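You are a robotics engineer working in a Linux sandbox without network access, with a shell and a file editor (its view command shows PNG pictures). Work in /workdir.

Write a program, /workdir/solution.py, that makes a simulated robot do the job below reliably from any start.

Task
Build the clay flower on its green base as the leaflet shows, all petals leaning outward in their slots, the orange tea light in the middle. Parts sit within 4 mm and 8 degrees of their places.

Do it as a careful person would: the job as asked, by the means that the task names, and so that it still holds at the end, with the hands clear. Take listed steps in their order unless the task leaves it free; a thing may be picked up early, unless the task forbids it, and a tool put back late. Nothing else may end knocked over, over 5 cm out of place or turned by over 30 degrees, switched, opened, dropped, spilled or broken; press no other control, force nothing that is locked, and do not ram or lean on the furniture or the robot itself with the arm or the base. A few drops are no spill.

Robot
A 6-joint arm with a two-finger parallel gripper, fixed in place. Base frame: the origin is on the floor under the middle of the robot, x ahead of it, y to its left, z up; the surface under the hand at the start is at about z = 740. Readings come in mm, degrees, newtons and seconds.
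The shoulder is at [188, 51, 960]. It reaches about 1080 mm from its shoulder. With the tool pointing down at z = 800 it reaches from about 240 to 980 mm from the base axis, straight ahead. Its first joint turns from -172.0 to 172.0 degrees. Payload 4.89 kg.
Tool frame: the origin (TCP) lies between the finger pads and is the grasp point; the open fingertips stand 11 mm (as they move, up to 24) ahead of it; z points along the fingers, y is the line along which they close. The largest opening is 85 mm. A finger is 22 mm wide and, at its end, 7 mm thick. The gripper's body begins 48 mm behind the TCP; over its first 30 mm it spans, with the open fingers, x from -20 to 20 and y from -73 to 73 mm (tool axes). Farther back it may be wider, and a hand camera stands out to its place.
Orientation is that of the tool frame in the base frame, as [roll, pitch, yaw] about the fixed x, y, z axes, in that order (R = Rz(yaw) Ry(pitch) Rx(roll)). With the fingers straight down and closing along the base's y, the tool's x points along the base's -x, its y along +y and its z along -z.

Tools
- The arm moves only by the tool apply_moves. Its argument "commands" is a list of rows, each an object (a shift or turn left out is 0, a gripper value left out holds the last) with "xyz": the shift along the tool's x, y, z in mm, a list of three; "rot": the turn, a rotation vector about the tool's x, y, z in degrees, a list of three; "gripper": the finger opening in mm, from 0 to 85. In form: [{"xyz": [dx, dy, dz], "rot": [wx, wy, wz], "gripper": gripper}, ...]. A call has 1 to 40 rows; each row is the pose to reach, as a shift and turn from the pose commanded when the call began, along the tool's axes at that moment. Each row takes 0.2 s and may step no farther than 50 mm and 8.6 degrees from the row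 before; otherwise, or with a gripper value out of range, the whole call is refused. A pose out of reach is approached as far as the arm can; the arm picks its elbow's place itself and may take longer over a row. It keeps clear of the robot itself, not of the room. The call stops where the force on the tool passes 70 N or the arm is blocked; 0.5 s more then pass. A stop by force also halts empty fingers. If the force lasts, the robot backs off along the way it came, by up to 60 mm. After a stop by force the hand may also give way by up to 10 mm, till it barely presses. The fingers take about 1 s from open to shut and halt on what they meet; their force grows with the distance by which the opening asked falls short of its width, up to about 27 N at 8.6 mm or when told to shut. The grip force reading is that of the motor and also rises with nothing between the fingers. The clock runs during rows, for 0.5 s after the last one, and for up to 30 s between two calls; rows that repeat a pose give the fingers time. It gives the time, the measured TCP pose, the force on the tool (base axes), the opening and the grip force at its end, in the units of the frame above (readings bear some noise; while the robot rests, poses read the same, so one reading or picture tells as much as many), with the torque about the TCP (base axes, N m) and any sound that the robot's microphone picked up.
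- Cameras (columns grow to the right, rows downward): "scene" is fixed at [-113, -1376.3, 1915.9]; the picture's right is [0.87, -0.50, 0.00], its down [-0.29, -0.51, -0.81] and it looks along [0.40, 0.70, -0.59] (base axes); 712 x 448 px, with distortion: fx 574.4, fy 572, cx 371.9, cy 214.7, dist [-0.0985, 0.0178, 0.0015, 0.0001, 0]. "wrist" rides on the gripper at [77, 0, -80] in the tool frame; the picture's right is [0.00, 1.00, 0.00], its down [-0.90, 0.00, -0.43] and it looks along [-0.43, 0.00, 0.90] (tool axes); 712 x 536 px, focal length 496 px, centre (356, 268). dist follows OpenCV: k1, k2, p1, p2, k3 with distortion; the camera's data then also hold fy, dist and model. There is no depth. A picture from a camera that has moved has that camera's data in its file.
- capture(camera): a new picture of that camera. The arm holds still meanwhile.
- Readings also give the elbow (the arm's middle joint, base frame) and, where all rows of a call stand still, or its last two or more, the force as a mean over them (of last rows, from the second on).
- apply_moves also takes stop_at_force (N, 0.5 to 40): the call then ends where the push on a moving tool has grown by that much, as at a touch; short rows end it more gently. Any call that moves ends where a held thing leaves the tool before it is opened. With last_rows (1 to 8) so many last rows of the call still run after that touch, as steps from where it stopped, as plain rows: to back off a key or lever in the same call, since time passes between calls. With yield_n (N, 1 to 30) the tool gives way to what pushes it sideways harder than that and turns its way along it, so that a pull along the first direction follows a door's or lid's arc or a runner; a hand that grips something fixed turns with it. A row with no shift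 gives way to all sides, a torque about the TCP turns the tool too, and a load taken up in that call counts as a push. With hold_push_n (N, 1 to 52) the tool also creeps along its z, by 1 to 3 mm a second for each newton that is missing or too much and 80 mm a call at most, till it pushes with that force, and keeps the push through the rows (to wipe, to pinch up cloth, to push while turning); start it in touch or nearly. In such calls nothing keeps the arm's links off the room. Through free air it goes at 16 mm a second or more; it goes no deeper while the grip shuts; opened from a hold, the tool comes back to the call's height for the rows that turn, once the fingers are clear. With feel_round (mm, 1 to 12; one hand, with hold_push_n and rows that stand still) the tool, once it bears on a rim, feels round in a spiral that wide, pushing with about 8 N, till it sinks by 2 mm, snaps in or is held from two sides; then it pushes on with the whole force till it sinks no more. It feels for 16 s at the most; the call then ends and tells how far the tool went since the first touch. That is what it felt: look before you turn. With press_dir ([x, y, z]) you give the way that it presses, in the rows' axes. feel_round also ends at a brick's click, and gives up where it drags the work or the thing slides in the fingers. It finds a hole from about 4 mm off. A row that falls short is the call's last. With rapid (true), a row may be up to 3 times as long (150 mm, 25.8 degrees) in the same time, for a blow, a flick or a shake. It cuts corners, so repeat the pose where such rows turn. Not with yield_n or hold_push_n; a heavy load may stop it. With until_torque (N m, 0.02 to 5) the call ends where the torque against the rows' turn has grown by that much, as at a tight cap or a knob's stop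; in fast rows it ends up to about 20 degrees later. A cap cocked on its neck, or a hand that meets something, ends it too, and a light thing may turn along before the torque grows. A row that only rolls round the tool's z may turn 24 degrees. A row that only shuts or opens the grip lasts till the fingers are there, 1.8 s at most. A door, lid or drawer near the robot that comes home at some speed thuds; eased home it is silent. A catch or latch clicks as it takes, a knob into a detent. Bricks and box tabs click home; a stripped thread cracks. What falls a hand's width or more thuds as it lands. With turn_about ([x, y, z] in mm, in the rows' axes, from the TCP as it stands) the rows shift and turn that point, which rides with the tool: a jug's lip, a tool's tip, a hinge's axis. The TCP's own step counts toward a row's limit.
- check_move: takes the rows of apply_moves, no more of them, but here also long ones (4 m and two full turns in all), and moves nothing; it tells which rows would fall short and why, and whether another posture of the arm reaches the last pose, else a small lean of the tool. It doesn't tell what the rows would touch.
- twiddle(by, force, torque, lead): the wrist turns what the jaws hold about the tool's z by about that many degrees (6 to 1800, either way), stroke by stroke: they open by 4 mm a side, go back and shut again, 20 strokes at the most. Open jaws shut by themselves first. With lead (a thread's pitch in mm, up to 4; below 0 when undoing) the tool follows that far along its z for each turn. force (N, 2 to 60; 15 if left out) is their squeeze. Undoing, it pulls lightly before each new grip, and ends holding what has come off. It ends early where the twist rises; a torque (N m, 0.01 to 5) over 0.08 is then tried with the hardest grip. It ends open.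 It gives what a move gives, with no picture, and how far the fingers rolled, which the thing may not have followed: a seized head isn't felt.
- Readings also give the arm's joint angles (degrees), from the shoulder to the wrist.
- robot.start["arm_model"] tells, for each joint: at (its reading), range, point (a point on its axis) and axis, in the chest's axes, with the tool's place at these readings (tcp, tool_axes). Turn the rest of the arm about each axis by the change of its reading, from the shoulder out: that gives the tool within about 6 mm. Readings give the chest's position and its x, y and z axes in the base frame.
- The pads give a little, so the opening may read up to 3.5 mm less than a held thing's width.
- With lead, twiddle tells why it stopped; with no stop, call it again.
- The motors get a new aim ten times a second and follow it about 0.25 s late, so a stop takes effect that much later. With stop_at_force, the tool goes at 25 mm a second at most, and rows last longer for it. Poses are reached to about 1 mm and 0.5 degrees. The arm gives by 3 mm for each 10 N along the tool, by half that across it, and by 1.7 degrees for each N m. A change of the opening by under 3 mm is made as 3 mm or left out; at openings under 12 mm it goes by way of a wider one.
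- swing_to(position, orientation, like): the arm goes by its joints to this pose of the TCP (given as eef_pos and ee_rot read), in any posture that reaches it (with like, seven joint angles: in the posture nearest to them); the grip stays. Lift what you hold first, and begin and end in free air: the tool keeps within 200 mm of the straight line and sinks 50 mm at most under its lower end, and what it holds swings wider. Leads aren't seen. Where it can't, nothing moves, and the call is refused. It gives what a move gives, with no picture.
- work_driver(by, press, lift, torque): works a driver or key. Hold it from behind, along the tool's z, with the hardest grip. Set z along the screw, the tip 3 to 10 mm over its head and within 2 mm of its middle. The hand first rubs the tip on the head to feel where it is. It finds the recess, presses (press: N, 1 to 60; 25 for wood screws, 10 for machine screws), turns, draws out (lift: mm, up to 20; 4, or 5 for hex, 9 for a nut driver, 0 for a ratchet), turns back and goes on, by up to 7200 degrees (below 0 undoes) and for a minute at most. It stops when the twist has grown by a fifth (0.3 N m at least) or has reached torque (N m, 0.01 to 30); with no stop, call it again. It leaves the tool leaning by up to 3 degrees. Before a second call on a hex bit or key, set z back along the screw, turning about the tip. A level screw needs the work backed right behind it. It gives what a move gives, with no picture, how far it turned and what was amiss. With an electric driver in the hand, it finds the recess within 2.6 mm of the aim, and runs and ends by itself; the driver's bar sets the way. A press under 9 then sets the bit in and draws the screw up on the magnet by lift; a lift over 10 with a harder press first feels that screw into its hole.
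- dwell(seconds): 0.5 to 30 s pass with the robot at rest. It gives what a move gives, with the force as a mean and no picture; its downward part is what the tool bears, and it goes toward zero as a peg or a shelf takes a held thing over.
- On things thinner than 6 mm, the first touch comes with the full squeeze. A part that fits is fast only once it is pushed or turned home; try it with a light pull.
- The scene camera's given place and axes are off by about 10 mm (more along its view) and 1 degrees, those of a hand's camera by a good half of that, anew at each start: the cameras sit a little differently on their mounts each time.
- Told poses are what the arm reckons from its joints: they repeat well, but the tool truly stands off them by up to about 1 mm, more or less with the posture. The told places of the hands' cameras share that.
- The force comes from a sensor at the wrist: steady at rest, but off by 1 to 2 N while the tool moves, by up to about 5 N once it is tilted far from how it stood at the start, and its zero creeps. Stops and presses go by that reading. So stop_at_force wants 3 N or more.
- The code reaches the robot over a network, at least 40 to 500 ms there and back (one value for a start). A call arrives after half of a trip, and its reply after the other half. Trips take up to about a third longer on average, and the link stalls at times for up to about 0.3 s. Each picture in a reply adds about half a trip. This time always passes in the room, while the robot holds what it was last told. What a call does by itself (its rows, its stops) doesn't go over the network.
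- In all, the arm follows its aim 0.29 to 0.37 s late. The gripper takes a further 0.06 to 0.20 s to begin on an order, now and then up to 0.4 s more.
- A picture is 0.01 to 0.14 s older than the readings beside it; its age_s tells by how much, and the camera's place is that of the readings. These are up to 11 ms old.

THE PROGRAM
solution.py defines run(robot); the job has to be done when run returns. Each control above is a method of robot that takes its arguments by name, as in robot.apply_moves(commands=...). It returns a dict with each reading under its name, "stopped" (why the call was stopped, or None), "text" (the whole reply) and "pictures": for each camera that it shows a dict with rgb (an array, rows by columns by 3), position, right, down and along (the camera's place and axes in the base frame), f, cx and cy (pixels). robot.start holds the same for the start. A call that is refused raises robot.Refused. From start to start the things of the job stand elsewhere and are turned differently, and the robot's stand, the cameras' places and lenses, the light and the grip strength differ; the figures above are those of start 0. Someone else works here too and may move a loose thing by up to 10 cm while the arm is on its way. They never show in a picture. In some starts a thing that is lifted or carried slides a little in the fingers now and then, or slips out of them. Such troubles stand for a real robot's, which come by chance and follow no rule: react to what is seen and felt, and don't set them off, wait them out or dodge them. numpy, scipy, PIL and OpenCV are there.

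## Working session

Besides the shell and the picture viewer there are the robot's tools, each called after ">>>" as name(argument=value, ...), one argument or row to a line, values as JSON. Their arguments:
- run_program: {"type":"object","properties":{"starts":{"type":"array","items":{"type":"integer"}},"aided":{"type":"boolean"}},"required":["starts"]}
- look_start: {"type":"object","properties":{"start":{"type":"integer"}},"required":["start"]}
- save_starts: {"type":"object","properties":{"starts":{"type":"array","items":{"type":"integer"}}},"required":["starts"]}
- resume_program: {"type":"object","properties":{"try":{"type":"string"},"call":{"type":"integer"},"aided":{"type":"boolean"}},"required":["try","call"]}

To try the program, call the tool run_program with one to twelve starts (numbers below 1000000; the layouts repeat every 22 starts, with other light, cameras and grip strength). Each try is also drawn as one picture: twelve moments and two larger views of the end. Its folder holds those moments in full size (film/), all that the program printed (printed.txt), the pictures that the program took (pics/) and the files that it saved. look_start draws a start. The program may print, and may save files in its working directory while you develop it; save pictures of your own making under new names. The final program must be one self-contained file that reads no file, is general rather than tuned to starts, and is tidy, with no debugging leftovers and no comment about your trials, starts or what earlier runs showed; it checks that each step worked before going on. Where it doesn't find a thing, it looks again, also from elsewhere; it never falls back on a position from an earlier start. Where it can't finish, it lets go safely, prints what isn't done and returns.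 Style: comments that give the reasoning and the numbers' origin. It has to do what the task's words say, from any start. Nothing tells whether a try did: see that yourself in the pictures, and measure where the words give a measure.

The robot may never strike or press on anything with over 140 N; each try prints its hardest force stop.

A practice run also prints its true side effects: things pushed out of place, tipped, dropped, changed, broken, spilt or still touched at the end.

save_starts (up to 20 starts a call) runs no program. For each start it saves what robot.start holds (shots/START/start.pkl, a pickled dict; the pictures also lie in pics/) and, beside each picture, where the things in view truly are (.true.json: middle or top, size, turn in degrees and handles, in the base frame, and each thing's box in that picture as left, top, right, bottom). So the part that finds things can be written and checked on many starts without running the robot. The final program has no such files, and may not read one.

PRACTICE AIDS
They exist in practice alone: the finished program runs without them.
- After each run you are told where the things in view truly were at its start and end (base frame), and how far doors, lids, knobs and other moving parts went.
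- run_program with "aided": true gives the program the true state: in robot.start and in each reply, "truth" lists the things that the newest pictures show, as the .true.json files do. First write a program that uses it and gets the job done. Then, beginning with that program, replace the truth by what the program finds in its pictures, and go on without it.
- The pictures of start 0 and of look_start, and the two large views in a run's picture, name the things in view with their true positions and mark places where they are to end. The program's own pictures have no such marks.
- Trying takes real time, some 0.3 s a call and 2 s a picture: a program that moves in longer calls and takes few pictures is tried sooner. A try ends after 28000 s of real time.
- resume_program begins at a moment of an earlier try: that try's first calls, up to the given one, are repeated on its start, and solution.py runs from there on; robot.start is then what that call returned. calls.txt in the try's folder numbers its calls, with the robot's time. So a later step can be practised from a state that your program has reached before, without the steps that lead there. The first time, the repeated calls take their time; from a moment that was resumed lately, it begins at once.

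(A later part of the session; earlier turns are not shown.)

```bash
cd /workdir && cat src/a_head.py src/f_space.py src/g_plan.py
```

```text
"""Builds the clay flower in the leaflet's order: ring, candle seat, tea light, small petals,
large petals.

The robot surveys the table and finds things by fitting their outlines to the wrist camera's
pictures. For each part it then plans a grip that keeps clear of all else; a part that lies
awkwardly is first moved or pushed to a better place. Over the seat it aims by a last picture,
lowers the part by feel, and checks the whole flower in new pictures before it goes on.

Lengths are in mm, angles in degrees, and a pose is a 4 x 4 matrix in the robot's base frame.
"""
import collections
import contextlib
import copy
import functools
import itertools

import cv2
import numpy as np
from scipy.ndimage import map_coordinates
from scipy.spatial import ConvexHull
from scipy.spatial.transform import Rotation

TABLE = 740.0  # height of the table top, from the robot's description
UP = np.array([0.0, 0.0, 1.0])


# ---------------------------------------------------------------- poses

def pose(rotation=None, position=(0, 0, 0)):
    result = np.eye(4)
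    if rotation is not None:
        result[:3, :3] = rotation
    result[:3, 3] = position
    return result


def shift(x=0.0, y=0.0, z=0.0):
    return pose(None, (x, y, z))


def turn(axis, degrees):
    """A turn about "x", "y" or "z"."""
    c, s = np.cos(np.radians(degrees)), np.sin(np.radians(degrees))
    i, j = {"x": (1, 2), "y": (2, 0), "z": (0, 1)}[axis]
    result = np.eye(4)
    result[i, i], result[i, j], result[j, i], result[j, j] = c, -s, s, c
    return result


def invert(frame):
    return pose(frame[:3, :3].T, -frame[:3, :3].T @ frame[:3, 3])


def place(frame, points):
    """Points given in a frame, as seen from outside it."""
    return np.asarray(points) @ frame[:3, :3].T + frame[:3, 3]


def grounded(points):
    """The places on the table under some points."""
    return points * (1, 1, 0) + TABLE * UP


def to_step(frame):
    """A pose as six numbers: its shift and its rotation vector."""
    return np.r_[frame[:3, 3], np.degrees(cv2.Rodrigues(frame[:3, :3])[0].ravel())]


def from_step(step):
    return pose(cv2.Rodrigues(np.radians(step[3:]))[0], step[:3])


def apart(a, b):
    """The distance and the angle between two poses."""
    step = to_step(invert(a) @ b)
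    return np.linalg.norm(step[:3]), np.linalg.norm(step[3:])


def between(a, b, share):
    return a @ from_step(to_step(invert(a) @ b) * share)


def unit(vector):
    return vector / np.linalg.norm(vector, axis=-1, keepdims=True)


def bearing(vector):
    return np.degrees(np.arctan2(vector[1], vector[0]))


def heading(degrees):
    return turn("z", degrees)[:3, 0]


def wrap(angle, period=360.0):
    return (angle + period / 2) % period - period / 2


def angle_between(a, b):
    return np.degrees(np.arccos(np.clip(unit(a) @ unit(b), -1, 1)))


# ---------------------------------------------------------------- free space

HOVER = 50  # mm over a part or its seat, from where the last picture is taken
BOWL = disc((1, 0), (0.92, -0.4), (0.71, -0.71), (0.4, -0.92), (0.1, -1))[::3]  # half a unit ball


class Stuck(Exception):
    """The job can't go on."""


@functools.cache
def hand_skin(opening):
    """Points on the fingers and, 6 mm larger than life, on the rest of the hand."""
    bulk = [disc((44, -72), (51, -100), (51, -190)),  # body and flange
            block((-26, 26), (-79, 79), (-106, -58)),  # linkage
            block((-60, -30), (-24, 24), (-125, -75)),  # plug
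            block((30, 102), (-21, 21), (-128, -70))]  # camera
    return np.vstack([skin(finger_pieces(opening), 3), skin(bulk, 6)])


def arm_skin(q, spare):
    """Points under the wrist's housings (61 mm in radius) and the forearm (67 mm)."""
    elbow, first, middle, _ = arm_frames(q)
    wrist = np.vstack([place(first, block((0, 70, 140), (WRIST_ASIDE,), (0,))), middle[:3, 3]])
    forearm = np.vstack([place(first, block((0,), (0, 70), (0,))),
                         np.linspace(first[:3, 3], elbow[:3, 3], 6)[1:4]])
    return np.vstack([(centres[:, None] + (radius + spare) * BOWL).reshape(-1, 3)
                      for centres, radius in ((wrist, 61), (forearm, 67))])


class Space:
    """A map of heights over the table, in cells of 1 mm.

    The hand only comes to things from straight above, so a pose whose points all lie over the
    map can be reached and left without touching anything.
    """
    REACH = 1400  # the map runs this far each way from the robot

    def __init__(self, world, margin, without=None):
        self.fence = world.fence
        self.spare = 2.5 * margin  # more for the arm, since its touch isn't felt at the tool
        self.heights = np.full((2 * self.REACH, 2 * self.REACH), TABLE, np.float32)
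        cv2.circle(self.heights, (self.REACH, self.REACH), 250, TABLE + 70, -1)  # the robot's stand
        # The leaflet's place is known to 2 mm only, and that of clutter is rougher still.
        for thing in world.things:
            if thing is not without:
                self.cover(place(thing.frame, thing.shape.skin),
                           margin + (4 if thing.shape is LEAFLET else 0))
        for points in world.clutter:
            self.cover(points, margin + 5)

    @classmethod
    def airy(cls, world):
        """The map for fast moves, with room for the flower to have been moved by 100 mm."""
        space = cls(world, 10)
        for base in world.every(BASE):  # ways pass 40 mm over the map, so 20 mm over its top
            top = max(place(thing.frame, thing.shape.corners)[:, 2].max()
                      for thing in [base] + world.flower)
            rim = np.zeros_like(space.heights)
            cv2.circle(rim, space.cells(base.middle[None])[0, ::-1].tolist(), 200, top - 20, -1)
            np.maximum(space.heights, rim, out=space.heights)
        return space

    def cells(self, points, border=0):
        """The rows and columns of the map under some points."""
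        return np.clip((points[:, :2] + self.REACH + 0.5).astype(int), border,
                       2 * self.REACH - 1 - border)

    def cover(self, points, margin):
        """Raises the map to some points, and to margin mm round them."""
        cells = self.cells(points, margin)
        low, high = cells.min(0) - margin, cells.max(0) + margin + 1
        patch = np.zeros(high - low, np.float32)
        np.maximum.at(patch, tuple((cells - low).T), points[:, 2])
        kernel = cv2.getStructuringElement(cv2.MORPH_ELLIPSE, (2 * margin + 1,) * 2)
        window = self.heights[low[0]:high[0], low[1]:high[1]]
        np.maximum(window, cv2.dilate(patch, kernel), out=window)

    def clearance(self, points):
        """How high the lowest of some points is over the map."""
        return (points[:, 2] - self.heights[tuple(self.cells(points).T)]).min()

    def joints(self, tool):
        """The joint angles for a pose that is within reach and within the fence, or None."""
        wrist = place(tool, (0, 0, -HAND))
        return joints_for(tool) if np.all(self.fence @ np.r_[wrist[:2], 1] < 0) else None

    def reaches(self, tool):
        """Whether the arm can hover over a pose and come straight down to it."""
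        return all(self.joints(shift(z=height) @ tool) is not None for height in (0, HOVER))

    def room(self, tool, opening, load=None):
        """How far the arm, the hand and its load (points in the tool frame) could sink."""
        q = self.joints(tool)
        if q is None:
            return -np.inf
        points = hand_skin(round(opening))
        points = points if load is None else np.vstack([points, load])
        return min(self.clearance(place(tool, points)), self.clearance(arm_skin(q, self.spare)))

    def lifted(self, tool, level):
        """A pose raised to a level at least, and drawn in or out as far as the arm needs."""
        raised = shift(z=max(0, level - tool[2, 3])) @ tool
        way = heading(outward(tool[:3, 3]))
        for pull in sorted(range(-250, 150, 5), key=abs):
            if self.joints(shift(*way * pull) @ raised) is not None:
                return shift(*way * pull) @ raised
        return raised

    def route(self, start, joints, goal, bulk):
        """The lowest way up, across and down that passes 40 mm over everything.

        Across, the joints turn evenly, so the hand never winds through the end of their ranges.
        """
        if joints_for(goal, slack=2) is None:
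            raise Stuck("a place is out of the arm's reach")
        turned = joints_for(goal, slack=2) - joints
        sweep = [arm_frames(joints + turned * share)[3]
                 for share in np.linspace(0, 1, int(abs(turned).max() / 1.5) + 2)[1:-1]]
        for level in TABLE + np.arange(40, 520, 20):
            across = [self.lifted(tool, level) for tool in [start] + sweep + [goal]]
            if all(self.room(tool, *bulk) > 40 for tool in across[::-1]):
                up, down = ([self.lifted(end, z) for z in np.arange(end[2, 3], level, 15)[1:]]
                            for end in (start, goal))
                return up + across[:1], across[1:], down[::-1] + [goal]
        raise Stuck("there is no free way for the hand")

    def viewpoints(self, target, distance, side, bulk):
        """Two poses with free sight of a target, from some 40 degrees apart if it can be."""
        def pair_cost(pair):
            (one, one_sight, _), (other, other_sight, _) = pair
            return one + other + (max(0, 40 - angle_between(one_sight, other_sight)) / 10) ** 2

        options = []
        for swing, slant in itertools.product(range(-150, 151, 30), range(-30, 61, 15)):
            tool = view_pose(target, distance, outward(target) + swing, slant)
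            sight = place(tool, CAMERA[:3, 3]) - target
            if self.room(tool, *bulk) > 25:
                ray = target + np.linspace(0.2, 1, 40)[:, None] * sight
                hidden = self.clearance(ray) < 0
                options.append(((wrap(swing - side) / 100) ** 2 + (slant / 45) ** 2 + 9 * hidden,
                                sight, tool))
        best = min(itertools.combinations(options, 2), key=pair_cost, default=options)
        return [tool for _, _, tool in best]


# ---------------------------------------------------------------- planning grips

# tool is the pose in which the fingers shut, and held the part's pose in the tool frame then.
Grip = collections.namedtuple("Grip", "cost pinch tool held width opening")
LEAST_BITE = 2.5  # mm by which the fingertips must pass the pinched points
GAP = 1.5  # mm kept under the fingertips; the arm is true to about 1 mm
RELEASE = 5  # mm by which the fingers open in the flower, where the next petal stands close
EASY, HARD = 2.2, 4.5  # costs of plans: on a bare table it is 1.5; over HARD the grip is scant
BLIND = 0.9  # the added cost of putting a petal in without seeing its tab


def lean(tool):
    """The angle of the fingers from straight down."""
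    return angle_between(tool[:3, 2], -UP)


def lean_step(position):
    """How finely leans are tried; far out, few of them both reach and keep the wrist up."""
    return 1 if np.linalg.norm((position - SHOULDER)[:2]) > 1000 else 5


def strain(tool):
    """A cost for a pose: the hand is best upright, with the camera on top and facing away."""
    facing = angle_between(-tool[:2, 0], heading(outward(tool[:3, 3]))[:2])
    return (lean(tool) / 65) ** 2 + (facing / 300) ** 2 + 0.4 * max(0, -tool[2, 0])


def blind(shape, held):
    """Whether a petal is held with its blade bent toward the camera, which hides its tab."""
    return shape in (SMALL, LARGE) and held[0, 1] > 0


def breadth(points):
    """Twice the distance from the hand's middle of the farthest point that faces a pad."""
    return 2 * abs(points[(abs(points[:, 0]) < 12) & (points[:, 2] < 0), 1]).max(initial=0)


def grips(shape, frame, space, pinches):
    """All the ways to take a part as it lies that keep the hand clear of everything else."""
    points = place(frame, shape.skin[::2])
    for pinch, side, tilt in itertools.product(pinches, (1, -1),
                                               range(-60, 61, lean_step(frame[:3, 3]))):
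        ends = place(frame, [pinch.one, pinch.other])
        width, across = np.linalg.norm(ends[1] - ends[0]), side * unit(ends[1] - ends[0])
        if abs(across[2]) > 0.8:  # one finger would have to go under the part
            continue
        down = unit(across * across[2] - UP)
        tool = pose(np.c_[np.cross(across, down), across, down], ends.mean(0)) @ turn("y", tilt)
        # The pads' lowest corners go under the pinched points, as deep as there is room.
        upward = unit(tool[2, :3] * (1, 0, 1))
        corner = np.array([-11 * np.clip(2.5 * upward[0], -1, 1), 0, fingertip(width)])
        tool = tool @ shift(*-(corner + pinch.bite * upward))
        shut_room = space.room(tool, width)
        if shut_room < 1 - pinch.bite:
            continue
        for spare in 20, 10:  # mm of opening beyond the part's width
            opening = min(width + spare, WIDE)
            lack = max(0, GAP - min(shut_room, space.room(tool, opening))) / (upward @ tool[2, :3])
            bite, toll = pinch.bite - lack, pinch.toll + (lack / 5) ** 2
            if bite < LEAST_BITE:  # at need, the fingertips brush the table as they shut
                bite, lack, toll = bite + GAP, lack - GAP - 0.5, toll + 1.5
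            if bite < 1:
                continue
            raised = tool @ shift(*upward * lack)
            # The open fingers must pass the part on their way down, and shut on the right spot.
            local = place(invert(raised @ shift(z=fingertip(width))), points)
            passed = np.vstack([local - tool[2, :3] * height for height in range(0, 60, 6)])
            if (breadth(local) < width + 5 and breadth(passed) < opening - 5
                    and space.reaches(raised)):
                cost = toll + strain(raised) + 4 / bite ** 2 + 4 / spare
                yield Grip(cost, pinch, raised, invert(raised) @ frame, width, opening)
                break


def ways_down(shape, grip):
    """Attitudes in which a part could be let go on the table, as (cost, attitude, height).

    Where the hand can't lean far enough to lay it down at rest, it is left to tip the last bit.
    """
    tool = shape.rest @ invert(grip.held)
    axis = unit(np.cross(tool[:3, 2], -UP) + 1e-9)
    for short in np.arange(0, min(lean(tool), 85) + 1, 5):
        attitude = from_step(np.r_[0, 0, 0, axis * short]) @ shape.rest
        released = shape.on_table(attitude) @ invert(grip.held)
        lowest = min(place(released, hand_skin(round(opening)))[:, 2].min()
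                     for opening in (grip.width, grip.opening))
        height = max(0, TABLE + GAP - lowest)
        if height < 8 and lean(released) < 63:  # any higher and it would be dropped
            yield (short / 35) ** 2 + height / 5, attitude, height


class Planner:
    """Plans how to handle one part among all the other things."""

    def __init__(self, world, part, tried=()):
        self.world, self.part, self.shape = world, part, part.shape
        self.tried = tried  # grips that haven't brought the part into the flower so far
        self.tight, self.roomy = (Space(world, margin, without=part) for margin in (2, 5))

    def grips(self, frame, pinches):
        """The grips that can be had, dearer close by another thing, or if tried before."""
        for grip in grips(self.shape, frame, self.tight, pinches):
            cramped = self.roomy.room(grip.tool, grip.opening) < 0
            again = sum(old.pinch is grip.pinch and apart(old.held, grip.held)[1] < 12
                        for old in self.tried)
            yield grip._replace(cost=grip.cost + 0.5 * cramped + 0.5 * again)

    def building(self, frame):
        """The best way from a pose straight into the flower, as (cost, grip, seat)."""
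        best, seats = (np.inf, None, None), self.world.seats(self.shape)
        pinches = [pinch for pinch in self.shape.pinches if pinch.toll == 0]
        for grip in sorted(self.grips(frame, pinches), key=lambda grip: grip.cost):
            for seat in seats:
                tool = seat @ invert(grip.held)
                cost = grip.cost + strain(tool) + BLIND * blind(self.shape, grip.held)
                if cost < best[0] and self.tight.reaches(tool) and min(
                        self.tight.room(tool, grip.width + more) for more in (0, RELEASE)) > 0.5:
                    # A petal may roll by 5 degrees as it is gripped, which takes 6 mm of room.
                    cost += np.clip(4 - self.roomy.room(tool, grip.width + RELEASE), 0, 10) / 8
                    best = min(best, (cost, grip, seat), key=lambda plan: plan[0])
        return best

    def free_spots(self):
        """Places of bare table well within reach, those near the part and the base first."""
        spots = block(range(-900, 900, 25), range(-900, 900, 25), (TABLE,))
        radius = np.linalg.norm((spots - SHOULDER)[:, :2], axis=1)
        known = np.c_[spots[:, :2], np.ones(len(spots))] @ self.world.tabletop.T < -20
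        spots = spots[known.all(1) & (radius > 380) & (radius < 800)]
        around = disc(*((reach, 0) for reach in range(0, 57, 8)))  # a part and the open fingers
        spots = [spot for spot in spots if self.roomy.clearance(spot + around) >= 0]
        ends = self.part.middle, self.world.base.middle
        return sorted(spots, key=lambda spot: np.linalg.norm(spot - ends, axis=1).sum())

    def release(self, grip, attitude, height, spots):
        """A tool pose that lets the part go where it is easy to take for building, or None."""
        best = EASY + BLIND, None
        for count, spot in enumerate(spots[:48:4]):
            turns = [turn("z", angle) for angle in range(0, 360, 30)]
            tools = [self.shape.on_table(yaw @ attitude, spot, height) @ invert(grip.held)
                     for yaw in turns]
            for tool, yaw in sorted(zip(tools, turns), key=lambda pair: strain(pair[0])):
                room = min(self.roomy.room(tool @ shift(z=-back), grip.opening) for back in (0, 30))
                if room > 0 and self.roomy.reaches(tool):
                    cost = self.building(self.shape.on_table(yaw @ self.shape.rest, spot))[0]
                    if cost < EASY:
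                        return tool
                    best = min(best, (cost, tool), key=lambda plan: plan[0])
            if count > 0 and best[1] is not None:
                break
        return best[1]

    def moving(self):
        """A grip and a pose to let go in that leave the part lying better, or None.

        A pinch that has been used on this part before, and so didn't help, costs more.
        """
        used = collections.Counter(id(grip.pinch) for grip in self.tried)
        found = sorted(self.grips(self.part.frame, self.shape.pinches), key=lambda grip: grip.cost)
        options = [(grip.cost + used[id(grip.pinch)] / 2 + more, grip, attitude, height)
                   for grip in found for more, attitude, height in ways_down(self.shape, grip)]
        options = sorted(options, key=lambda option: option[0])[:10]
        # Where there is no room to turn it over, it is first taken into the open as it lies.
        options += [(grip.cost, grip, self.part.frame, 0) for grip in found[:1]]
        spots = self.free_spots()
        for _, grip, attitude, height in options:
            tool = self.release(grip, attitude, height, spots)
            if tool is not None:
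                return grip, tool
        return None

    def pushers(self, way, space):
        """Low poses of the shut fingertips behind the part or on its rear slope, with costs."""
        points, ahead = place(self.part.frame, self.shape.skin), unit(way)
        centre, tips = points.mean(0), hand_skin(0)[hand_skin(0)[:, 2] > 0]
        lane = points[abs((points - centre) @ np.cross(UP, ahead)) < 8]
        for back, swing, tilt in itertools.product(range(0, 60, 8), range(0, 360, 20),
                                                   range(0, 61, 2 * lean_step(centre))):
            spot = centre - back * ahead
            # A leaning hand has one edge of its fingertips lowest.
            tool = (tool_pose(spot, outward(spot) + swing, tilt)
                    @ shift(-11 * (tilt > 0), 0, -fingertip(0)))
            rise = GAP - space.clearance(place(tool, tips))
            catch = lane[(lane - spot) @ ahead > 0, 2].max(initial=0) - spot[2] - rise
            if catch > 2:  # the part stands this high ahead of the fingertips
                yield strain(tool) + 8 / catch + back / 200, shift(z=rise) @ tool

    def pushing(self, attempt, cost):
        """Two poses between which the part is pushed to where a grip costs less, or None.

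        Each attempt takes the next best way.
        """
        points, space = place(self.part.frame, self.shape.skin), Space(self.world, 1)
        plans = []
        for way in disc((30, 0), (60, 0))[::3]:
            if min(self.tight.clearance(points + way * share) for share in (0.4, 0.7, 1)) < -2:
                continue
            grips_there = self.grips(shift(*way) @ self.part.frame, self.shape.pinches)
            cost_there = min((grip.cost for grip in grips_there), default=np.inf)
            if cost_there >= cost - 1:
                continue
            stroke = way + 10 * unit(way)  # the fingertips go some 10 mm before they meet the part
            for toll, tool in sorted(self.pushers(way, space), key=lambda pair: pair[0]):
                if space.reaches(tool) and min(self.tight.room(shift(*stroke * share) @ tool, 0)
                                               for share in (0, 0.5, 1)) > 1:
                    plans.append((cost_there + toll, tool, shift(*stroke) @ tool))
                    break
        plans.sort(key=lambda plan: plan[0])
        return plans[attempt % len(plans)][1:] if plans else None
```

```bash
cd /workdir && cat src/i_scout.py src/j_job.py
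```

```text
# ---------------------------------------------------------------- looking round

def base_in_scene(picture):
    """A rough place of the base: the fattest green patch that the scene camera shows."""
    red, blue, _ = colours(picture["rgb"])
    # The base has 0.57 less red and 0.37 less blue than the table, and half of that under glare.
    green = (red < np.median(red) - 0.22) & (blue < np.median(blue) - 0.05)
    depth = cv2.distanceTransform(solid(green).view(np.uint8), cv2.DIST_L2, 5)
    centre = picture["cx"], picture["cy"]
    camera = Pinhole(camera_pose(picture), picture["f"], centre, green.shape)
    return camera.meet(cv2.minMaxLoc(depth)[3], TABLE + 20)


def polar(azimuth, radius, height=0.0):
    """A place over the table, seen from the arm's first joint."""
    return grounded(SHOULDER) + radius * heading(azimuth) + height * UP


class Scout:
    """Keeps the world up to date by looking."""

    def __init__(self, hand, world):
        self.hand, self.world = hand, world
        self.cells = []  # the middles of the patches of table that one picture covers

    def go(self, goal, opening=WIDE):
        self.hand.travel(Space.airy(self.world), goal, opening)

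    def look_from(self, tools):
        """Takes a picture from each of these poses that the hand can get to."""
        space, views = Space(self.world, 10), []
        tools = [tool for tool in tools if space.room(tool, *self.hand.bulk) > 20]
        while tools:  # the nearest first
            tools.sort(key=lambda tool: -abs(joints_for(tool) - self.hand.joints).max())
            with contextlib.suppress(Bumped):  # a picture from short of the pose is of use too
                self.go(tools.pop())
            views.append(self.hand.look().without(self.hand.carried))
        return views

    def look_round(self, target, distance, side):
        space = Space(self.world, 10)
        return self.look_from(space.viewpoints(target, distance, side, self.hand.bulk))

    def look_at(self, target, distance, side=0):
        """Takes two pictures of a place, and enters what they show."""
        views = self.look_round(target, distance, side)
        self.world.update(views)
        return views

    def find_base(self):
        """Looks where the scene camera shows the base, and else to both sides of the hand."""
        seen = base_in_scene(self.hand.robot.start["pictures"]["scene"])
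        spots = [seen] if 350 < np.linalg.norm((seen - SHOULDER)[:2]) < 900 else []
        spots += [polar(outward(self.hand.tool[:3, 3]) + swing, 620) for swing in (0, -40, 40)]
        for spot in spots:
            for view in self.look_from([view_pose(spot, 480, outward(spot), 15)]):
                self.hand.eye.tints = [view.tint()]
                for patch in self.world.patches(BASE, [view], []):
                    score, frame = locate(BASE, [view], patch)
                    if score > POSSIBLE:
                        self.world.things.append(Thing(BASE, frame))
                        return
        raise Stuck("the green base can't be found")

    def calibrate(self):
        """Fits the error of the camera's mount to views of the base from far, near and askew."""
        for _ in range(3):
            middle, azimuth = self.world.base.middle, outward(self.world.base.middle)
            aside = 110 * heading(azimuth + 90)
            views = self.look_from([
                view_pose(middle + offset, distance, azimuth + swing, slant)
                for offset, distance, swing, slant in [
                    (0, 450, 0, 10), (aside, 330, 0, 10), (-aside, 330, 0, 10),
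                    (0, 220, 90, 15), (0, 220, -90, 15), (0, 240, 0, 45)]])
            frame = refine(BASE, self.world.base.frame, views, ON_TABLE, WIDELY, calibrate=True)
            frame = max((frame @ turn("z", angle) for angle in range(0, 72, 6)),
                        key=lambda turned: match(BASE, turned, views))
            frame = refine(BASE, frame, views, ON_TABLE, ROUGH, calibrate=True)
            frame = turned_to_slots(BASE, frame, views)
            self.world.base.frame = refine(BASE, frame, views, ON_TABLE, FINE * 2, calibrate=True)
            if min(match(BASE, self.world.base.frame, [view]) for view in views) > 0.55:
                return
            self.hand.eye.error = np.eye(4)  # the base was moved between the pictures
            self.world.things.remove(self.world.base)
            self.find_base()
        raise Stuck("the pictures of the base don't agree")

    def survey(self):
        """Finds the base, the leaflet, the parts and whatever else stands among them."""
        self.find_base()
        azimuth = outward(self.world.base.middle)
        ways = azimuth - 32, azimuth, azimuth + 32  # so that neighbouring pictures overlap
        # All these poses are over the height of the leaflet, the tallest thing.
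        above = self.look_from([view_pose(polar(way, radius), 520, way, slant)
                                for way in ways for radius, slant in ((460, 8), (820, 25))])
        ahead = self.look_from([view_pose(polar(way, 960, 120), 590, way, 48) for way in ways])
        self.hand.eye.tints = [view.tint() for view in above]
        self.world.find_leaflet(ahead + above, self.world.base.middle)  # roughly, to keep off it
        self.calibrate()
        for view in above + ahead:
            view.aim()
        self.world.find_leaflet(ahead + above, self.world.base.middle)
        self.world.update(above)
        self.world.find_clutter(above, ahead)
        self.world.mark_out()
        self.cells = [polar(way, radius) for way in ways for radius in (460, 820)]
        # The work may reach farther to one side of the base than those pictures do.
        for swing, radius in itertools.product((-64, 64, -96, 96), (460, 820)):
            cell = polar(azimuth + swing, radius)
            if any(np.linalg.norm(thing.middle - cell) < 330 for thing in self.world.things
                   if thing.score > SURE and thing.shape is not LEAFLET):
                self.cells.append(cell)
                self.world.find_clutter(self.look_at(cell, 500), above + ahead)
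                self.world.mark_out()

    def sweep(self, near, side):
        """Looks at a place and then at ever farther cells; gives the views of each in turn."""
        for cell in [near] + sorted(self.cells, key=lambda cell: np.linalg.norm(cell - near)):
            yield self.look_at(cell, 420, side)

    def search(self, shape, near, side):
        """Looks for a missing part, first near a place; tells whether one has turned up."""
        known = len(self.world.sure(shape))
        return any(len(self.world.sure(shape)) > known for _ in self.sweep(near, side))

    def find_overturned(self, near, side):
        """Looks from all sides at glints of metal; gives the tea light if one is that, or None."""
        world = self.world
        for views in self.sweep(near, side):
            for spot in world.patches(CUP, views, world.things)[:1]:
                around = self.look_from([view_pose(spot, 300, outward(spot) + side + swing, slant)
                                         for swing in (-45, 45) for slant in (-30, 5, 30)])
                score, frame = max((locate_overturned(view, spot) for view in views + around),
                                   key=lambda fit: fit[0], default=(0, None))
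                if score > 0.72:  # the best view gives 0.75 or more, and 0.66 for a white petal
                    light = Thing(LIGHT, frame)
                    # So far, the metal may have passed for a white petal.
                    world.replace(world.loose(LIGHT) + world.near(SMALL, spot, 30), light)
                    return light
        return None

    def measure(self, part, side):
        """Looks closely at a part; gives the part that lies there now, or None."""
        world, shape, spot = self.world, part.shape, part.middle
        views = self.look_at(spot, 230, side)
        if part in world.things and not part.shown_by(views, 0.9):
            world.things.remove(part)  # out of reach, so not a part of this job
        part = max((part for part in world.near(shape, spot, 25) if part.seat is None),
                   key=lambda part: part.score, default=None)
        # A doubtful part takes more views, and so does a tipped one, which may lie in many ways.
        if part and part.score < (0.78 if flatness(shape, part.frame) < LEVEL else SURE):
            views = part.shown_by(views + self.look_round(spot, 230, side + 120))
            if views:
                fits = settle(shape, part.frame, views), locate(shape, views, part.middle)
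                part.score, part.frame = max(fits, key=lambda fit: fit[0])
        return part

    def size_up_clutter(self, part):
        """Looks at the things beside a part from low down, as views from above overrate them."""
        spot = part.middle
        tools = [view_pose(spot, 260, outward(spot) + swing, slant)
                 for swing in (-40, 0, 40) for slant in (20, 45, 60)]
        self.world.trim_clutter(part, self.look_from(tools))

    def inspect(self):
        """Measures the flower anew; a part that no views show in its place is loose again."""
        world = self.world
        # The ring is hidden under the other parts, and can't leave its peg without them.
        doubted = [part for part in world.flower if part.shape is not RING] or world.flower
        found = None
        for distance, side in (280, 0), (420, 60), (280, -60):
            views = self.look_round(world.base.middle + 20 * UP, distance, side)
            if world.fit_flower(views):
                found = views
                NOTE("parts", *["%s %.2f/0/0" % (part.shape.name[:2], world.evidence(part.shape, part.frame, views)) for part in doubted])
                doubted = [part for part in doubted
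                           if world.evidence(part.shape, part.frame, views) < IN_PLACE]
                if not doubted:
                    return views
                NOTE("ALERT doubt", len(doubted))
        if found is None:
            raise Stuck("the flower can't be found")
        for part in doubted:
            part.seat, part.score = None, POSSIBLE
        return found


# ---------------------------------------------------------------- the job

HOME = 4  # mm over its seat within which a part is in; the shallowest socket is 6.5 mm deep
# A part slides in over its chamfers from about 1.3 mm off. Where it doesn't, it is tried round
# about, first along the seat's y, since that is what the camera tells least well.
ROUND_ABOUT = [[(0, 0), (0, 2), (0, -2)], [(0, 0), (1.7, 0), (-1.7, 0)], [(0, 0), (0, 4), (0, -4)]]


class Builder:
    """Does the job, one part after the other."""

    def __init__(self, robot):
        self.hand, self.world = Hand(robot), World()
        self.scout = Scout(self.hand, self.world)
        self.tried, self.pushes = [], 0  # what has been done so far to bring in the next part
        self.last_seen = None  # where a part was last
        self.last_grip = None  # how the part in the hand was taken

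    def build(self):
        """Each go brings in a part, moves one, or learns where one is; few parts take three."""
        self.scout.survey()
        self.last_seen = self.world.base.middle
        goes, setbacks = collections.Counter(), collections.Counter()
        while self.world.lacking():
            shape, stage = self.world.lacking()[0], len(self.world.flower)
            goes[stage] += 1
            if goes[stage] == 1:
                self.tried, self.pushes = [], 0
            elif goes[stage] > 20:
                raise Stuck(f"a {shape.name} won't go into its place")
            try:
                if self.hand.load:  # the last go has failed
                    self.put_back()
                    self.scout.inspect()
                self.handle(self.choose(shape, side=(-60, 0, 60)[goes[stage] % 3]))
            except Dropped:
                print(f"A {shape.name} has slipped out of the fingers; looking for it.")
                NOTE("dropped", self.hand.tool[:3, 3])
                self.recover(shape)
            except Bumped:
                print("The arm is held up on its way; backing off.")
                NOTE("bumped", self.hand.tool[:3, 3])
                self.hand.rise(HOVER)
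            except Stuck:  # measured anew from another side, things may look better
                NOTE("ALERT stuck", sys.exc_info()[1])
                setbacks[stage] += 1
                if setbacks[stage] == 3:
                    raise

    def give_up(self, trouble):
        """Tells what is missing, and leaves the hand empty and clear of the table."""
        print(f"Not done: {trouble}.")
        for shape in self.world.lacking():
            print(f"Not built in: {shape.count - len(self.world.built(shape))} x {shape.name}")
        with contextlib.suppress(Stuck, self.hand.robot.Refused):
            if self.hand.load:
                self.put_back()
        with contextlib.suppress(Stuck, self.hand.robot.Refused):
            if self.hand.load:  # with no way back, it goes onto whatever is under it
                self.hand.lower(shift(z=TABLE - self.hand.tool[2, 3]) @ self.hand.tool)
                self.hand.let_go(self.last_grip.opening)
            self.hand.rise(max(0, TABLE + 200 - self.hand.tool[2, 3]))

    def recover(self, shape):
        """Looks for a part that has slipped out; over the flower it may have fallen into place."""
        world = self.world
        self.last_seen = grounded(self.hand.tool[:3, 3])
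        self.hand.rise(HOVER)
        if np.linalg.norm(self.last_seen - world.base.middle) < 160:
            views = self.scout.inspect()
            for seat in world.seats(shape):  # as it wasn't felt to go in, it has to match well
                if world.evidence(shape, seated(shape, seat), views) > IN_PLACE + 0.12:
                    world.build_in(shape, seat)
                    return
        self.scout.search(shape, self.last_seen, 0)

    def handle(self, part):
        """Takes a part into the flower, or else to where it is easier to take."""
        planner = Planner(self.world, part, self.tried)
        cost, grip, seat = planner.building(part.frame)
        if cost > HARD and self.world.clutter_near(part.middle):
            self.scout.size_up_clutter(part)
            planner = Planner(self.world, part, self.tried)
            cost, grip, seat = planner.building(part.frame)
        # After three grips in vain, the way that the part lies is likely at fault.
        move = planner.moving() if cost > HARD or len(self.tried) % 4 == 3 else None
        if move:
            grip, release = move
            cost = grip.cost
        stroke = planner.pushing(self.pushes, cost) if cost > HARD + self.pushes else None
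        if stroke:
            self.pushes += 1
            self.push(part, *stroke)
            return
        if grip is None:
            raise Stuck(f"there is no way to grip a {part.shape.name}")
        self.tried.append(grip)
        if not self.take(part, grip):
            return
        if move:
            self.set_down(release, tolerance=12)
        elif self.build_in(seat):
            self.scout.inspect()

    def ease(self, part):
        """A cost for taking a part next; easy ones go first, which makes room for the rest."""
        planner = Planner(self.world, part)
        cost = planner.building(part.frame)[0]
        if cost > HARD:
            cost = HARD + min((grip.cost for grip in planner.grips(part.frame, part.shape.pinches)),
                              default=np.inf)
        # The flower grows to 105 mm in radius, and would hem in what lies on or beside it.
        distance = np.linalg.norm((part.middle - self.world.base.middle)[:2])
        return cost - 2 * HARD * (distance < 175) - 2 * HARD * (distance < 100)

    def choose(self, shape, side):
        """A loose part whose pose has just been measured from close by."""
        world, scout = self.world, self.scout
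        for searches in range(4):
            for _ in range(2 * shape.count):
                if world.sure(shape):
                    part = min(world.sure(shape), key=self.ease)
                    self.last_seen = part.middle
                    part = scout.measure(part, side)
                    if part and part.score > SURE:
                        return part
            side += 75
            if not scout.search(shape, self.last_seen, side):
                if shape is LIGHT and (part := scout.find_overturned(self.last_seen, side)):
                    return part
                # In shade or half hidden, a part matches poorly, but better than a chance patch.
                doubtful = sorted(world.loose(shape), key=lambda part: -part.score)[:5]
                best = max(filter(None, (scout.measure(part, side) for part in doubtful)),
                           key=lambda part: part.score, default=None)
                if best in world.things and best.score > 0.55 - 0.05 * searches:
                    return best
        raise Stuck(f"a {shape.name} can't be found")

    def approach(self, part, tool, opening):
        """Brings the hand over a pose; tells whether the part still lies there."""
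        self.scout.go(shift(z=HOVER) @ tool, opening)
        shape, views = part.shape.whole, [self.hand.look()]
        frame = refine(shape, part.frame, views, SHIFTED, EDGES[1:])
        NOTE("before", to_step(invert(part.frame) @ frame)[:3], "%.2f" % match(shape, frame, views, False))
        return match(shape, frame, views, False) > 0.4  # 0.2 by chance

    def push(self, part, start, end):
        """Pushes a part out of a corner with the shut fingertips."""
        hand = self.hand
        if not self.approach(part, start, 0):
            return
        if not hand.lower(start):
            hand.feel(end, 6)
            NOTE("ALERT push", end[:3, 3] - start[:3, 3], hand.tool[:3, 3] - start[:3, 3], lean(start))
            part.frame = shift(*(hand.tool - start)[:2, 3]) @ part.frame
            hand.move(shift(*5 * unit((start - end)[:3, 3])) @ hand.tool)
        hand.rise(HOVER)

    def take(self, part, grip):
        """Picks a part up; tells whether it is in the hand."""
        hand, shape = self.hand, part.shape
        if not self.approach(part, grip.tool, grip.opening):
            return False
        if hand.lower(grip.tool):
            if hand.tool[2, 3] > grip.tool[2, 3] + 3:  # a finger has landed on something
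                hand.rise(HOVER)
                return False
            hand.rise(GAP)
        hand.grip(grip.width - 12)  # from 8.6 mm short of the width, the squeeze is full
        if hand.empty or abs(hand.opening - grip.width) > 6:  # the pads give by up to 3.5 mm
            hand.grip(grip.opening)
            hand.rise(HOVER)
            return False
        held = invert(hand.tool) @ part.frame  # but the fingers have centred it between them
        held[1, 3] -= place(held, [grip.pinch.one, grip.pinch.other])[:, 1].mean()
        hand.load, self.last_grip = Thing(shape, held), grip
        self.world.things.remove(part)
        hand.rise(HOVER)
        return True

    def set_down(self, release, tolerance):
        """Lets the part go at a pose, unless it meets something too high over it."""
        hand = self.hand
        self.scout.go(shift(z=HOVER) @ release)
        hand.lower(shift(z=-0.5) @ release)
        if hand.tool[2, 3] < release[2, 3] + tolerance:
            self.world.things.append(hand.let_go(self.last_grip.opening))
            hand.move(hand.tool @ shift(z=-30))

    def put_back(self):
        self.set_down(self.last_grip.tool, tolerance=np.inf)

    def build_in(self, seat):
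        """Carries the part over its seat, aims by a last picture, and tells whether it went in."""
        hand, world, shape = self.hand, self.world, self.hand.load.shape
        seat = invert(world.base.frame) @ seat
        for attempt, offsets in enumerate(ROUND_ABOUT):
            if attempt > 0:
                self.scout.inspect()
            # Aiming halfway between a slot of the ring and its right place turns the ring back.
            aim = between(np.eye(4), world.play, 0.5 * (shape is SMALL)) @ seat
            self.scout.go(shift(z=HOVER) @ world.base.frame @ aim @ invert(hand.load.frame))
            view = hand.look()
            score, held = fit_in_hand(shape, hand.load.frame, view)
            NOTE("held", shape, held, hand.load.frame, hand, view, score)
            if score < 0.4:
                break  # there is no telling how it sits in the fingers
            hand.load.frame = held
            whole, views = world.joined(world.flower), [view.without(hand.carried)]
            base = refine(whole, world.base.frame, views, SHIFTED, EDGES[1:])
            score = match(whole, base, views, False)
            NOTE("there", "%.2f" % score, to_step(invert(world.base.frame) @ base)[[0, 1, 5]], "blind" * int(blind(shape, held)))
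            if score < 0.4 and attempt == 0:
                continue  # the flower seems to have been moved
            # The arm errs by up to 1 mm, and so does the camera with it.
            target = (base if score > 0.6 and not blind(shape, held) else world.base.frame) @ aim
            goal = target @ invert(held)
            if Space(world, 1).room(goal, hand.opening + RELEASE) < -4:
                break  # it has slid so far that the hand would meet the flower
            if self.insert(goal, target, offsets):
                hand.let_go(max(self.last_grip.width, hand.opening) + RELEASE)
                world.build_in(shape, world.base.frame @ seat)
                hand.rise(HOVER + 10)
                return True
        return False

    def insert(self, goal, target, offsets):
        """Lowers the part by feel; tells whether it went all the way down."""
        hand, free = self.hand, self.hand.force
        if hand.lower(shift(z=20) @ goal):
            hand.rise(HOVER)
            return False
        for x, y in offsets:
            aim = shift(*target[:3, :3] @ (x, y, 0)) @ goal
            hand.move(shift(z=hand.tool[2, 3] - aim[2, 3]) @ aim)
            for _ in range(3):
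                hand.feel(shift(z=-6) @ aim, 7, step=1.2)
                height, sideways = hand.tool[2, 3] - goal[2, 3], (hand.force - free) * (1, 1, 0)
                NOTE("insert", (x, y), place(invert(target), place(hand.tool, hand.load.frame[:3, 3])), target[:3, :3].T @ (hand.force - free))
                if height < 1 or np.linalg.norm(sideways) < 1.5:
                    break
                # It rubs on one side. The arm gives by 0.15 mm/N, and the fingers as much again.
                aim = shift(*0.3 * sideways) @ aim
                hand.move(shift(z=height) @ aim)
            if height < HOME:
                return True
            hand.move(shift(z=18) @ aim)
        hand.rise(HOVER)
        return False


def run(robot):
    builder = Builder(robot)
    try:
        builder.build()
    except Exception as trouble:  # whatever has gone wrong, no part may stay in the hand
        builder.give_up(trouble)
```

```bash
cd /workdir && cat src/e_world.py; tail -60 runs/051_start426/calls.txt | cut -c1-160
```

```text
# ---------------------------------------------------------------- what is known of the table

# A right fit matches with 0.65 to 0.9. Below that, a patch may still be a part that lies in
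# shade, and is kept for a closer look.
SURE, POSSIBLE = 0.66, 0.3
IN_PLACE = 0.6  # in the flower, a part matches with 0.75 or more, and an empty place with 0.5

# The kit lies within 760 mm of its base, and may be moved by 100. Beyond is other people's work.
WORKPLACE = 860
LEVELS = np.arange(5, 150, 10)  # the heights at which unknown things, such as pots, are probed

# The leaflet's paper and drawings have the parts' colours, so they are left out of the pictures:
# the sheet and the foot that lies behind it, 4 mm larger than life, in tiles that the camera may
# pass between.
PAPER = [block((x, x + 53.5), (-3, 4), (z, z + 51)) for x in np.arange(-214, 214, 53.5)
         for z in range(-3, 303, 51)]
PAPER += [place(invert(LEAFLET.rest), block((x, x + 53.5), (0, 194), (0, 2)))
          for x in np.arange(-214, 214, 53.5)]


class Thing:
    """A shape at a pose, with how well the pictures bear that out."""

    def __init__(self, shape, frame, score=1.0):
        self.shape, self.frame, self.score = shape, frame, score
        self.seat = None  # once built in: its pose on the base

    @property
    def middle(self):
        return place(self.frame, self.shape.middle)

    def shown_by(self, views, share=0.6):
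        """The views that show this share of a thing, or a quarter as much of a base or board."""
        points = place(self.frame, self.shape.skin[::40])
        share /= 4 if self.shape in (BASE, BOARD) else 1
        return [view for view in views if view.sees(points).mean() > share]


def seated(shape, seat):
    """A part's pose once it is let go: a petal leans out by the 5 degrees that its slot allows."""
    return seat @ shift(z=6) @ turn("x", -5) @ shift(z=-6) if shape in (SMALL, LARGE) else seat


class World:
    """The things on the table, and how much of the flower stands."""

    def __init__(self):
        self.things = []
        self.clutter = []  # for each unknown thing, points on its top
        self.ground = np.zeros((0, 2))  # corners of the area in which things have been seen
        # Half planes a x + b y + c < 0: where the table is known to be, and where the wrist may go.
        self.tabletop = self.fence = np.zeros((0, 3))
        self.play = np.eye(4)  # how the ring is off its place, in the base's frame

    @property
    def base(self):
        return self.every(BASE)[0]

    @property
    def flower(self):
        """The parts that are built onto the base."""
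        return [thing for thing in self.things if thing.seat is not None]

    def every(self, shape):
        return [thing for thing in self.things if thing.shape is shape]

    def loose(self, shape):
        return [thing for thing in self.every(shape) if thing.seat is None]

    def sure(self, shape):
        return [thing for thing in self.loose(shape) if thing.score > SURE]

    def built(self, shape):
        return [thing for thing in self.every(shape) if thing.seat is not None]

    def lacking(self):
        """The kinds of which the flower still lacks a part, in the leaflet's order."""
        return [shape for shape in PARTS if len(self.built(shape)) < shape.count]

    def near(self, shape, spot, reach):
        return [thing for thing in self.every(shape) if np.linalg.norm(thing.middle - spot) < reach]

    def replace(self, olds, new):
        self.things = [thing for thing in self.things if thing not in olds] + [new]

    def build_in(self, shape, seat):
        part = Thing(shape, seated(shape, seat))
        part.seat = invert(self.base.frame) @ part.frame
        self.things.append(part)

    def explained(self, view, things):
        """The pixels that these things cover, as far as they are sure."""
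        mask = np.zeros(view.size, bool)
        for thing in things:
            if thing.score > SURE:
                mask |= view.cover(thing.shape.pieces, thing.frame)
        return mask

    def update(self, views):
        """Fits the loose things in view anew, forgets parts that are gone, adds new ones."""
        for view, leaflet in itertools.product(views, self.every(LEAFLET)):
            view.clear &= ~grown(view.cover(PAPER, leaflet.frame), 3)
        for shape in (BOARD,) + PARTS:
            for thing in self.loose(shape):
                if not thing.shown_by(views, 0.9):
                    continue
                score, frame = settle(shape, thing.frame, thing.shown_by(views))
                if score > SURE:
                    thing.score, thing.frame = score, frame
                elif shape is BOARD:
                    self.add_board(thing.middle, thing.shown_by(views))
                else:
                    self.things.remove(thing)
            self.discover(shape, views)
            for thing in self.sure(shape):  # while half hidden, it may have passed for clutter
                self.clutter = [tops for tops in self.clutter
                                if np.linalg.norm((tops.mean(0) - thing.middle)[:2]) > 35]

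    def discover(self, shape, views):
        """Fits a shape to each patch of its colour that no known thing accounts for."""
        tried = []
        for spot in self.patches(shape, views, self.every(shape)):
            known = [place(thing.frame, shape.skin) for thing in self.every(shape)
                     if thing.score > SURE]
            if any(np.linalg.norm(points - spot, axis=-1).min() < 12 for points in known + tried):
                continue
            tried.append(spot)
            showing = Thing(shape, shape.on_table(shape.rest, spot)).shown_by(views)
            if showing and np.linalg.norm(spot - self.base.middle) < WORKPLACE:
                if shape is BOARD:
                    self.add_board(spot, showing)
                else:
                    self.add_part(shape, spot, showing)

    def add_part(self, shape, spot, views):
        """Enters the part that fits near a spot, unless a better fit is known there."""
        score, frame = locate(shape, views, spot)
        new = Thing(shape, frame, score)
        if not new.shown_by(views, 0.9):  # a piece of an outline fits too many things
            new.score = min(score, 0.5)
        same = self.near(shape, new.middle, shape.size / 4)
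        if new.score > max([POSSIBLE] + [old.score for old in same]):
            self.replace(same, new)

    def add_board(self, spot, views):
        """A board seen in part fits in many places, so it has to beat any that it overlaps."""
        score, frame = locate(BOARD, views, spot)
        new = Thing(BOARD, frame)
        same = self.near(BOARD, new.middle, 200)
        if (score > max([0.5] + [match(BOARD, old.frame, views) + 0.1 for old in same])
                and new.shown_by(views, 0.9)):
            self.replace(same, new)

    def patches(self, shape, views, hidden):
        """The middles of patches of a shape's colour beside some things, the fattest first."""
        width = np.ptp(shape.corners[:, 0 if shape.period == 360 else 1])
        circle = disc((shape.size * 0.7, 0))
        spots = []
        for view in views:
            mask = view.mask(shape) & view.clear & ~self.explained(view, hidden)
            mask = cv2.morphologyEx(mask.view(np.uint8), cv2.MORPH_CLOSE, np.ones((3, 3)))
            depth = cv2.distanceTransform(np.pad(mask, 1), cv2.DIST_L2, 5)[1:-1, 1:-1]
            ground = view.mask("table") | view.mask(BOARD) | view.mask(BASE) | view.mask(RING)
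            for _ in range(8):
                _, peak, _, pixel = cv2.minMaxLoc(depth)
                cv2.circle(depth, pixel, int(peak * 1.8) + 1, 0, -1)
                spot = view.meet(pixel, TABLE + 12)
                fatness = 2 * peak / view.scale(spot) / width
                around = sample(ground.view(np.uint8), view.project(spot + circle), beyond=0.3)
                # A petal on its side shows a sixth of its width; the arm reaches 1100 mm.
                if (0.16 < fatness < 1.5 and around.mean() > 0.35
                        and np.linalg.norm((spot - SHOULDER)[:2]) < 1130):
                    spots.append((fatness, spot))
        return [spot for _, spot in sorted(spots, key=lambda pair: -pair[0])]

    def find_leaflet(self, views, base):
        """Of the sheets in view, the flower's own leaflet is the one near the base."""
        sheets = []
        for view in views:
            paper = (view.mask(LEAFLET) & view.clear).view(np.uint8)
            _, _, boxes, middles = cv2.connectedComponentsWithStats(paper)
            for box, middle in zip(boxes[1:], middles[1:]):
                spot = view.meet(middle, TABLE + 100)
                if box[cv2.CC_STAT_AREA] > 5000 and np.linalg.norm(spot - base) < 650:
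                    score, frame = locate(LEAFLET, views, spot)
                    # A single edge, such as the table's, would fit a sheet that is hardly in view.
                    if score > POSSIBLE and Thing(LEAFLET, frame).shown_by(views, 0.6):
                        sheets.append((score - np.linalg.norm(frame[:3, 3] - base) / 1000, frame))
        if sheets:
            frame = max(sheets, key=lambda sheet: sheet[0])[1]
            self.replace(self.every(LEAFLET), Thing(LEAFLET, frame))

    def find_clutter(self, views, others):
        """Bounds other things, such as pots, by how high their outlines let them rise."""
        patches, filled = [], []
        for view in views + others:
            odd = ~view.mask("table") & ~grown(self.explained(view, self.things), 12) & view.clear
            odd = grown(~grown(~odd, 3), 8)  # without specks and lines, and joined up
            mask = np.zeros(view.size, np.uint8)
            for contour in cv2.findContours(odd.view(np.uint8), cv2.RETR_EXTERNAL,
                                            cv2.CHAIN_APPROX_SIMPLE)[0]:
                pixels = contour[:, 0]
                # What runs out of the picture is floor or wall; what is small is shadow.
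                whole = pixels.min() > 0 and np.all(pixels.max(0) + 1 < view.size[::-1])
                if whole and cv2.contourArea(contour) > 1500:
                    fill(mask, pixels)
                    patches += [[view.meet(pixel, TABLE) for pixel in pixels]] * (view in views)
            filled.append(mask | ~view.mask("table") | ~view.clear)
        for corners in patches:
            low, high = np.min(corners, axis=0), np.max(corners, axis=0)
            xs, ys = (np.arange(low[k], min(high[k], low[k] + 300), 4) for k in (0, 1))
            columns = block(xs, ys, TABLE + LEVELS).reshape(-1, len(LEVELS), 3)
            inside = np.all([sample(mask, view.project(columns), beyond=1) > 0.5
                             for mask, view in zip(filled, views + others)], axis=0)
            heights = 10 * np.cumprod(inside, axis=1).sum(1)
            if heights.max() > 20:  # anything lower is a stain or a shadow
                self.clutter.append((columns[:, 0] + np.outer(heights, UP))[heights > 0])

    def clutter_near(self, spot):
        """The indices of the unknown things that may be in the way of a hand at a spot."""
        return [index for index, tops in enumerate(self.clutter)
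                if np.linalg.norm((tops - spot)[:, :2], axis=1).min() < 80]  # the hand's half width

    def trim_clutter(self, part, views):
        """Lowers the bounds on things near a part to where more views show it or the table."""
        bare = []
        for view in views:
            own = grown(view.mask(part.shape) & view.cover(part.shape.body, part.frame), 6)
            bare.append(~grown(~(view.clear & (view.mask("table") | own)), 3))
        for index in self.clutter_near(part.middle):
            tops = self.clutter[index]
            columns = grounded(tops)[:, None] + np.outer(LEVELS, UP)
            inside = columns[..., 2] < tops[:, 2:]
            for mask, view in zip(bare, views):
                inside &= sample(mask.view(np.uint8), view.project(columns)) < 0.5
            # A column ends at its first gap, but a low gap may be where a pot overhangs its foot.
            heights = (np.cumprod(inside | (LEVELS < 40), axis=1) * inside * (LEVELS + 10)).max(1)
            if np.mean(heights > 30) > 0.3:  # a pot of the table's colour would vanish altogether
                self.clutter[index] = (grounded(tops) + np.outer(heights, UP))[heights > 0]

    def mark_out(self):
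        """Fences the room, whose walls don't show well, by the things that stand in it.

        Walls stand 220 mm or more from the things of the job and from the leaflet's foot, and
        the wrist is 60 mm in radius. So it may go 140 mm beyond them.
        """
        points = np.vstack([place(thing.frame, thing.shape.corners) for thing in self.things
                            if thing.score > SURE])
        hull = ConvexHull(np.vstack([self.ground, points[points[:, 2] < TABLE + 40, :2]]))
        self.ground, self.tabletop = hull.points[hull.vertices], hull.equations
        points = np.vstack([self.ground, disc((300, 0))[::5, :2]])  # with the robot's own place
        widened = points[:, None] + disc((140, 0))[::5, :2]
        self.fence = ConvexHull(widened.reshape(-1, 2)).equations
        for leaflet in self.every(LEAFLET):  # it stands along the back wall
            back = heading(bearing(leaflet.frame[:3, 0]) + 90)[:2]
            self.fence = np.vstack([self.fence, np.r_[back, -back @ leaflet.frame[:2, 3] - 140]])

    def seats(self, shape):
        """The poses in which the next part of a kind may sit in the flower.

        The ring rests on the base's top, the seat on the ring's hub and the tea light in the
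        seat's dish. Small petals go through the ring, and large ones 14 mm deep into the base.
        """
        base = self.base.frame
        if shape is RING:  # keyed to the peg, with its slots between the base's
            return [base @ shift(z=21) @ turn("z", angle) for angle in range(36, 360, 72)]
        if shape in (SEAT, LIGHT):
            height = 42 if shape is SEAT else 57.5
            return [base @ shift(z=height) @ turn("z", angle) for angle in range(0, 360, 30)]
        slots = ([self.built(RING)[0].frame @ slot for slot in slot_frames(34, 0)] if shape is SMALL
                 else [base @ slot for slot in slot_frames(59, 7)])
        return [slot for slot in slots
                if all(apart(slot, petal.frame)[0] > 15 for petal in self.built(shape))]

    def joined(self, parts):
        """The base and some parts on it, as one shape in the base's frame."""
        pieces = [place(part.seat, piece) for part in parts for piece in part.shape.pieces]
        slots = [invert(self.base.frame) @ seat @ shift(z=14) for seat in self.seats(LARGE)]
        return Shape("flower", BASE.pieces + pieces, period=72, marks=slot_edges(slots))

    def outer(self, frame, views):
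        """The base with its large petals, and views blind to the ring and all that it bears.

        The ring has 4 degrees of play on its peg, so it would mislead a fit of the base.
        """
        inner = [Thing(part.shape, frame @ part.seat) for part in self.flower
                 if part.shape is not LARGE]
        return self.joined(self.built(LARGE)), [view.without(inner) for view in views]

    def flower_guesses(self, views):
        """Where the flower was, and then where green patches say that it may be now."""
        old, whole = self.base.frame, self.joined(self.flower)
        yield old
        for spot in self.patches(BASE, views, [])[:4]:
            found = locate(BASE, views, spot)[1]
            # Of the turns that look alike, the least is the likeliest.
            yield max((found @ turn("z", angle) for angle in range(0, 360, 4)), key=lambda turned:
                      match(whole, turned, views, False) - apart(turned, old)[1] / 4000)

    def fit_flower(self, views):
        """Fits the flower and the ring in it anew; tells whether the views show them."""
        for guess in self.flower_guesses(views):
            outer, masked = self.outer(guess, views)
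            score, frame = fit_slotted(outer, guess, masked)
            NOTE("base", to_step(invert(self.base.frame) @ frame)[[0, 1, 5]], "%.2f" % score)
            if score > 0.55:  # 0.3 by chance, 0.7 and more if right
                break
        else:
            return False
        if self.built(RING) and self.seats(SMALL):
            ring, *others = (Thing(part.shape, frame @ part.seat) for part in self.flower)
            score, fitted = fit_slotted(RING, ring.frame, [view.without(others) for view in views])
            NOTE("ring", to_step(invert(ring.frame) @ fitted)[[0, 1, 5]], "%.2f" % score)
            if score > 0.7:  # half hidden by petals, it matches less well and tells little
                self.play = invert(frame) @ fitted @ invert(ring.frame) @ frame
        # Two views err by up to 1 mm, so the surer first measure stands while they agree with it.
        # At the outer slots a degree makes a millimetre.
        if sum(apart(frame, self.base.frame)) > 1.2:
            self.base.frame = frame
            for part in self.flower:
                part.frame = frame @ part.seat
        return True

    def evidence(self, shape, frame, views):
        """How well the views bear out a part within 4 mm and 8 degrees of a pose in the flower."""
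        middle = place(frame, shape.middle)
        others = [other for other in self.flower if apart(other.frame, frame)[0] > 5]
        views = [view.without([other for other in others
                               if view.scale(other.middle) > view.scale(middle)])
                 for view in views]
        fitted = refine(shape, frame, views, SEATED, EDGES[1:], frame @ shift(*shape.middle))
        if np.linalg.norm(place(fitted, shape.middle) - middle) > 4 or apart(fitted, frame)[1] > 8:
            return 0.0
        return match(shape, fitted, views, shape is not SMALL)
451 988.9 s apply_moves
452 991.0 s apply_moves
453 993.4 s apply_moves
454 995.1 s apply_moves
455 1002.7 s apply_moves
456 1004.3 s apply_moves
457 1008.8 s apply_moves
458 1011.0 s apply_moves
459 1012.7 s apply_moves
460 1014.6 s apply_moves
461 1016.3 s apply_moves
462 1017.7 s apply_moves
463 1018.0 s capture
464 1020.8 s apply_moves
465 1022.1 s apply_moves
466 1022.3 s capture
467 1029.5 s apply_moves
468 1031.1 s apply_moves
469 1031.4 s capture
470 1036.1 s apply_moves
471 1038.5 s apply_moves
472 1040.9 s apply_moves
473 1042.9 s apply_moves
474 1049.0 s apply_moves
475 1050.6 s apply_moves
476 1050.8 s capture
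477 1054.4 s apply_moves
478 1055.7 s apply_moves
479 1060.8 s apply_moves
480 1062.8 s apply_moves
481 1065.3 s apply_moves
482 1068.5 s apply_moves
483 1070.0 s apply_moves
484 1070.2 s capture
485 1073.8 s apply_moves
486 1075.1 s apply_moves
487 1075.4 s capture
488 1082.2 s apply_moves
489 1083.6 s apply_moves
490 1083.8 s capture
491 1086.8 s apply_moves
492 1088.1 s apply_moves
493 1088.4 s capture
494 1091.9 s apply_moves
495 1093.2 s apply_moves
496 1093.4 s capture
497 1097.0 s apply_moves
498 1098.3 s apply_moves
499 1098.6 s capture
500 1101.6 s apply_moves
501 1101.9 s capture
502 1106.5 s apply_moves
503 1107.8 s apply_moves
504 1108.1 s capture
505 1113.0 s apply_moves
506 1114.3 s apply_moves
507 1114.6 s capture
508 1118.2 s apply_moves
509 1118.5 s capture
510 1121.5 s apply_moves
```

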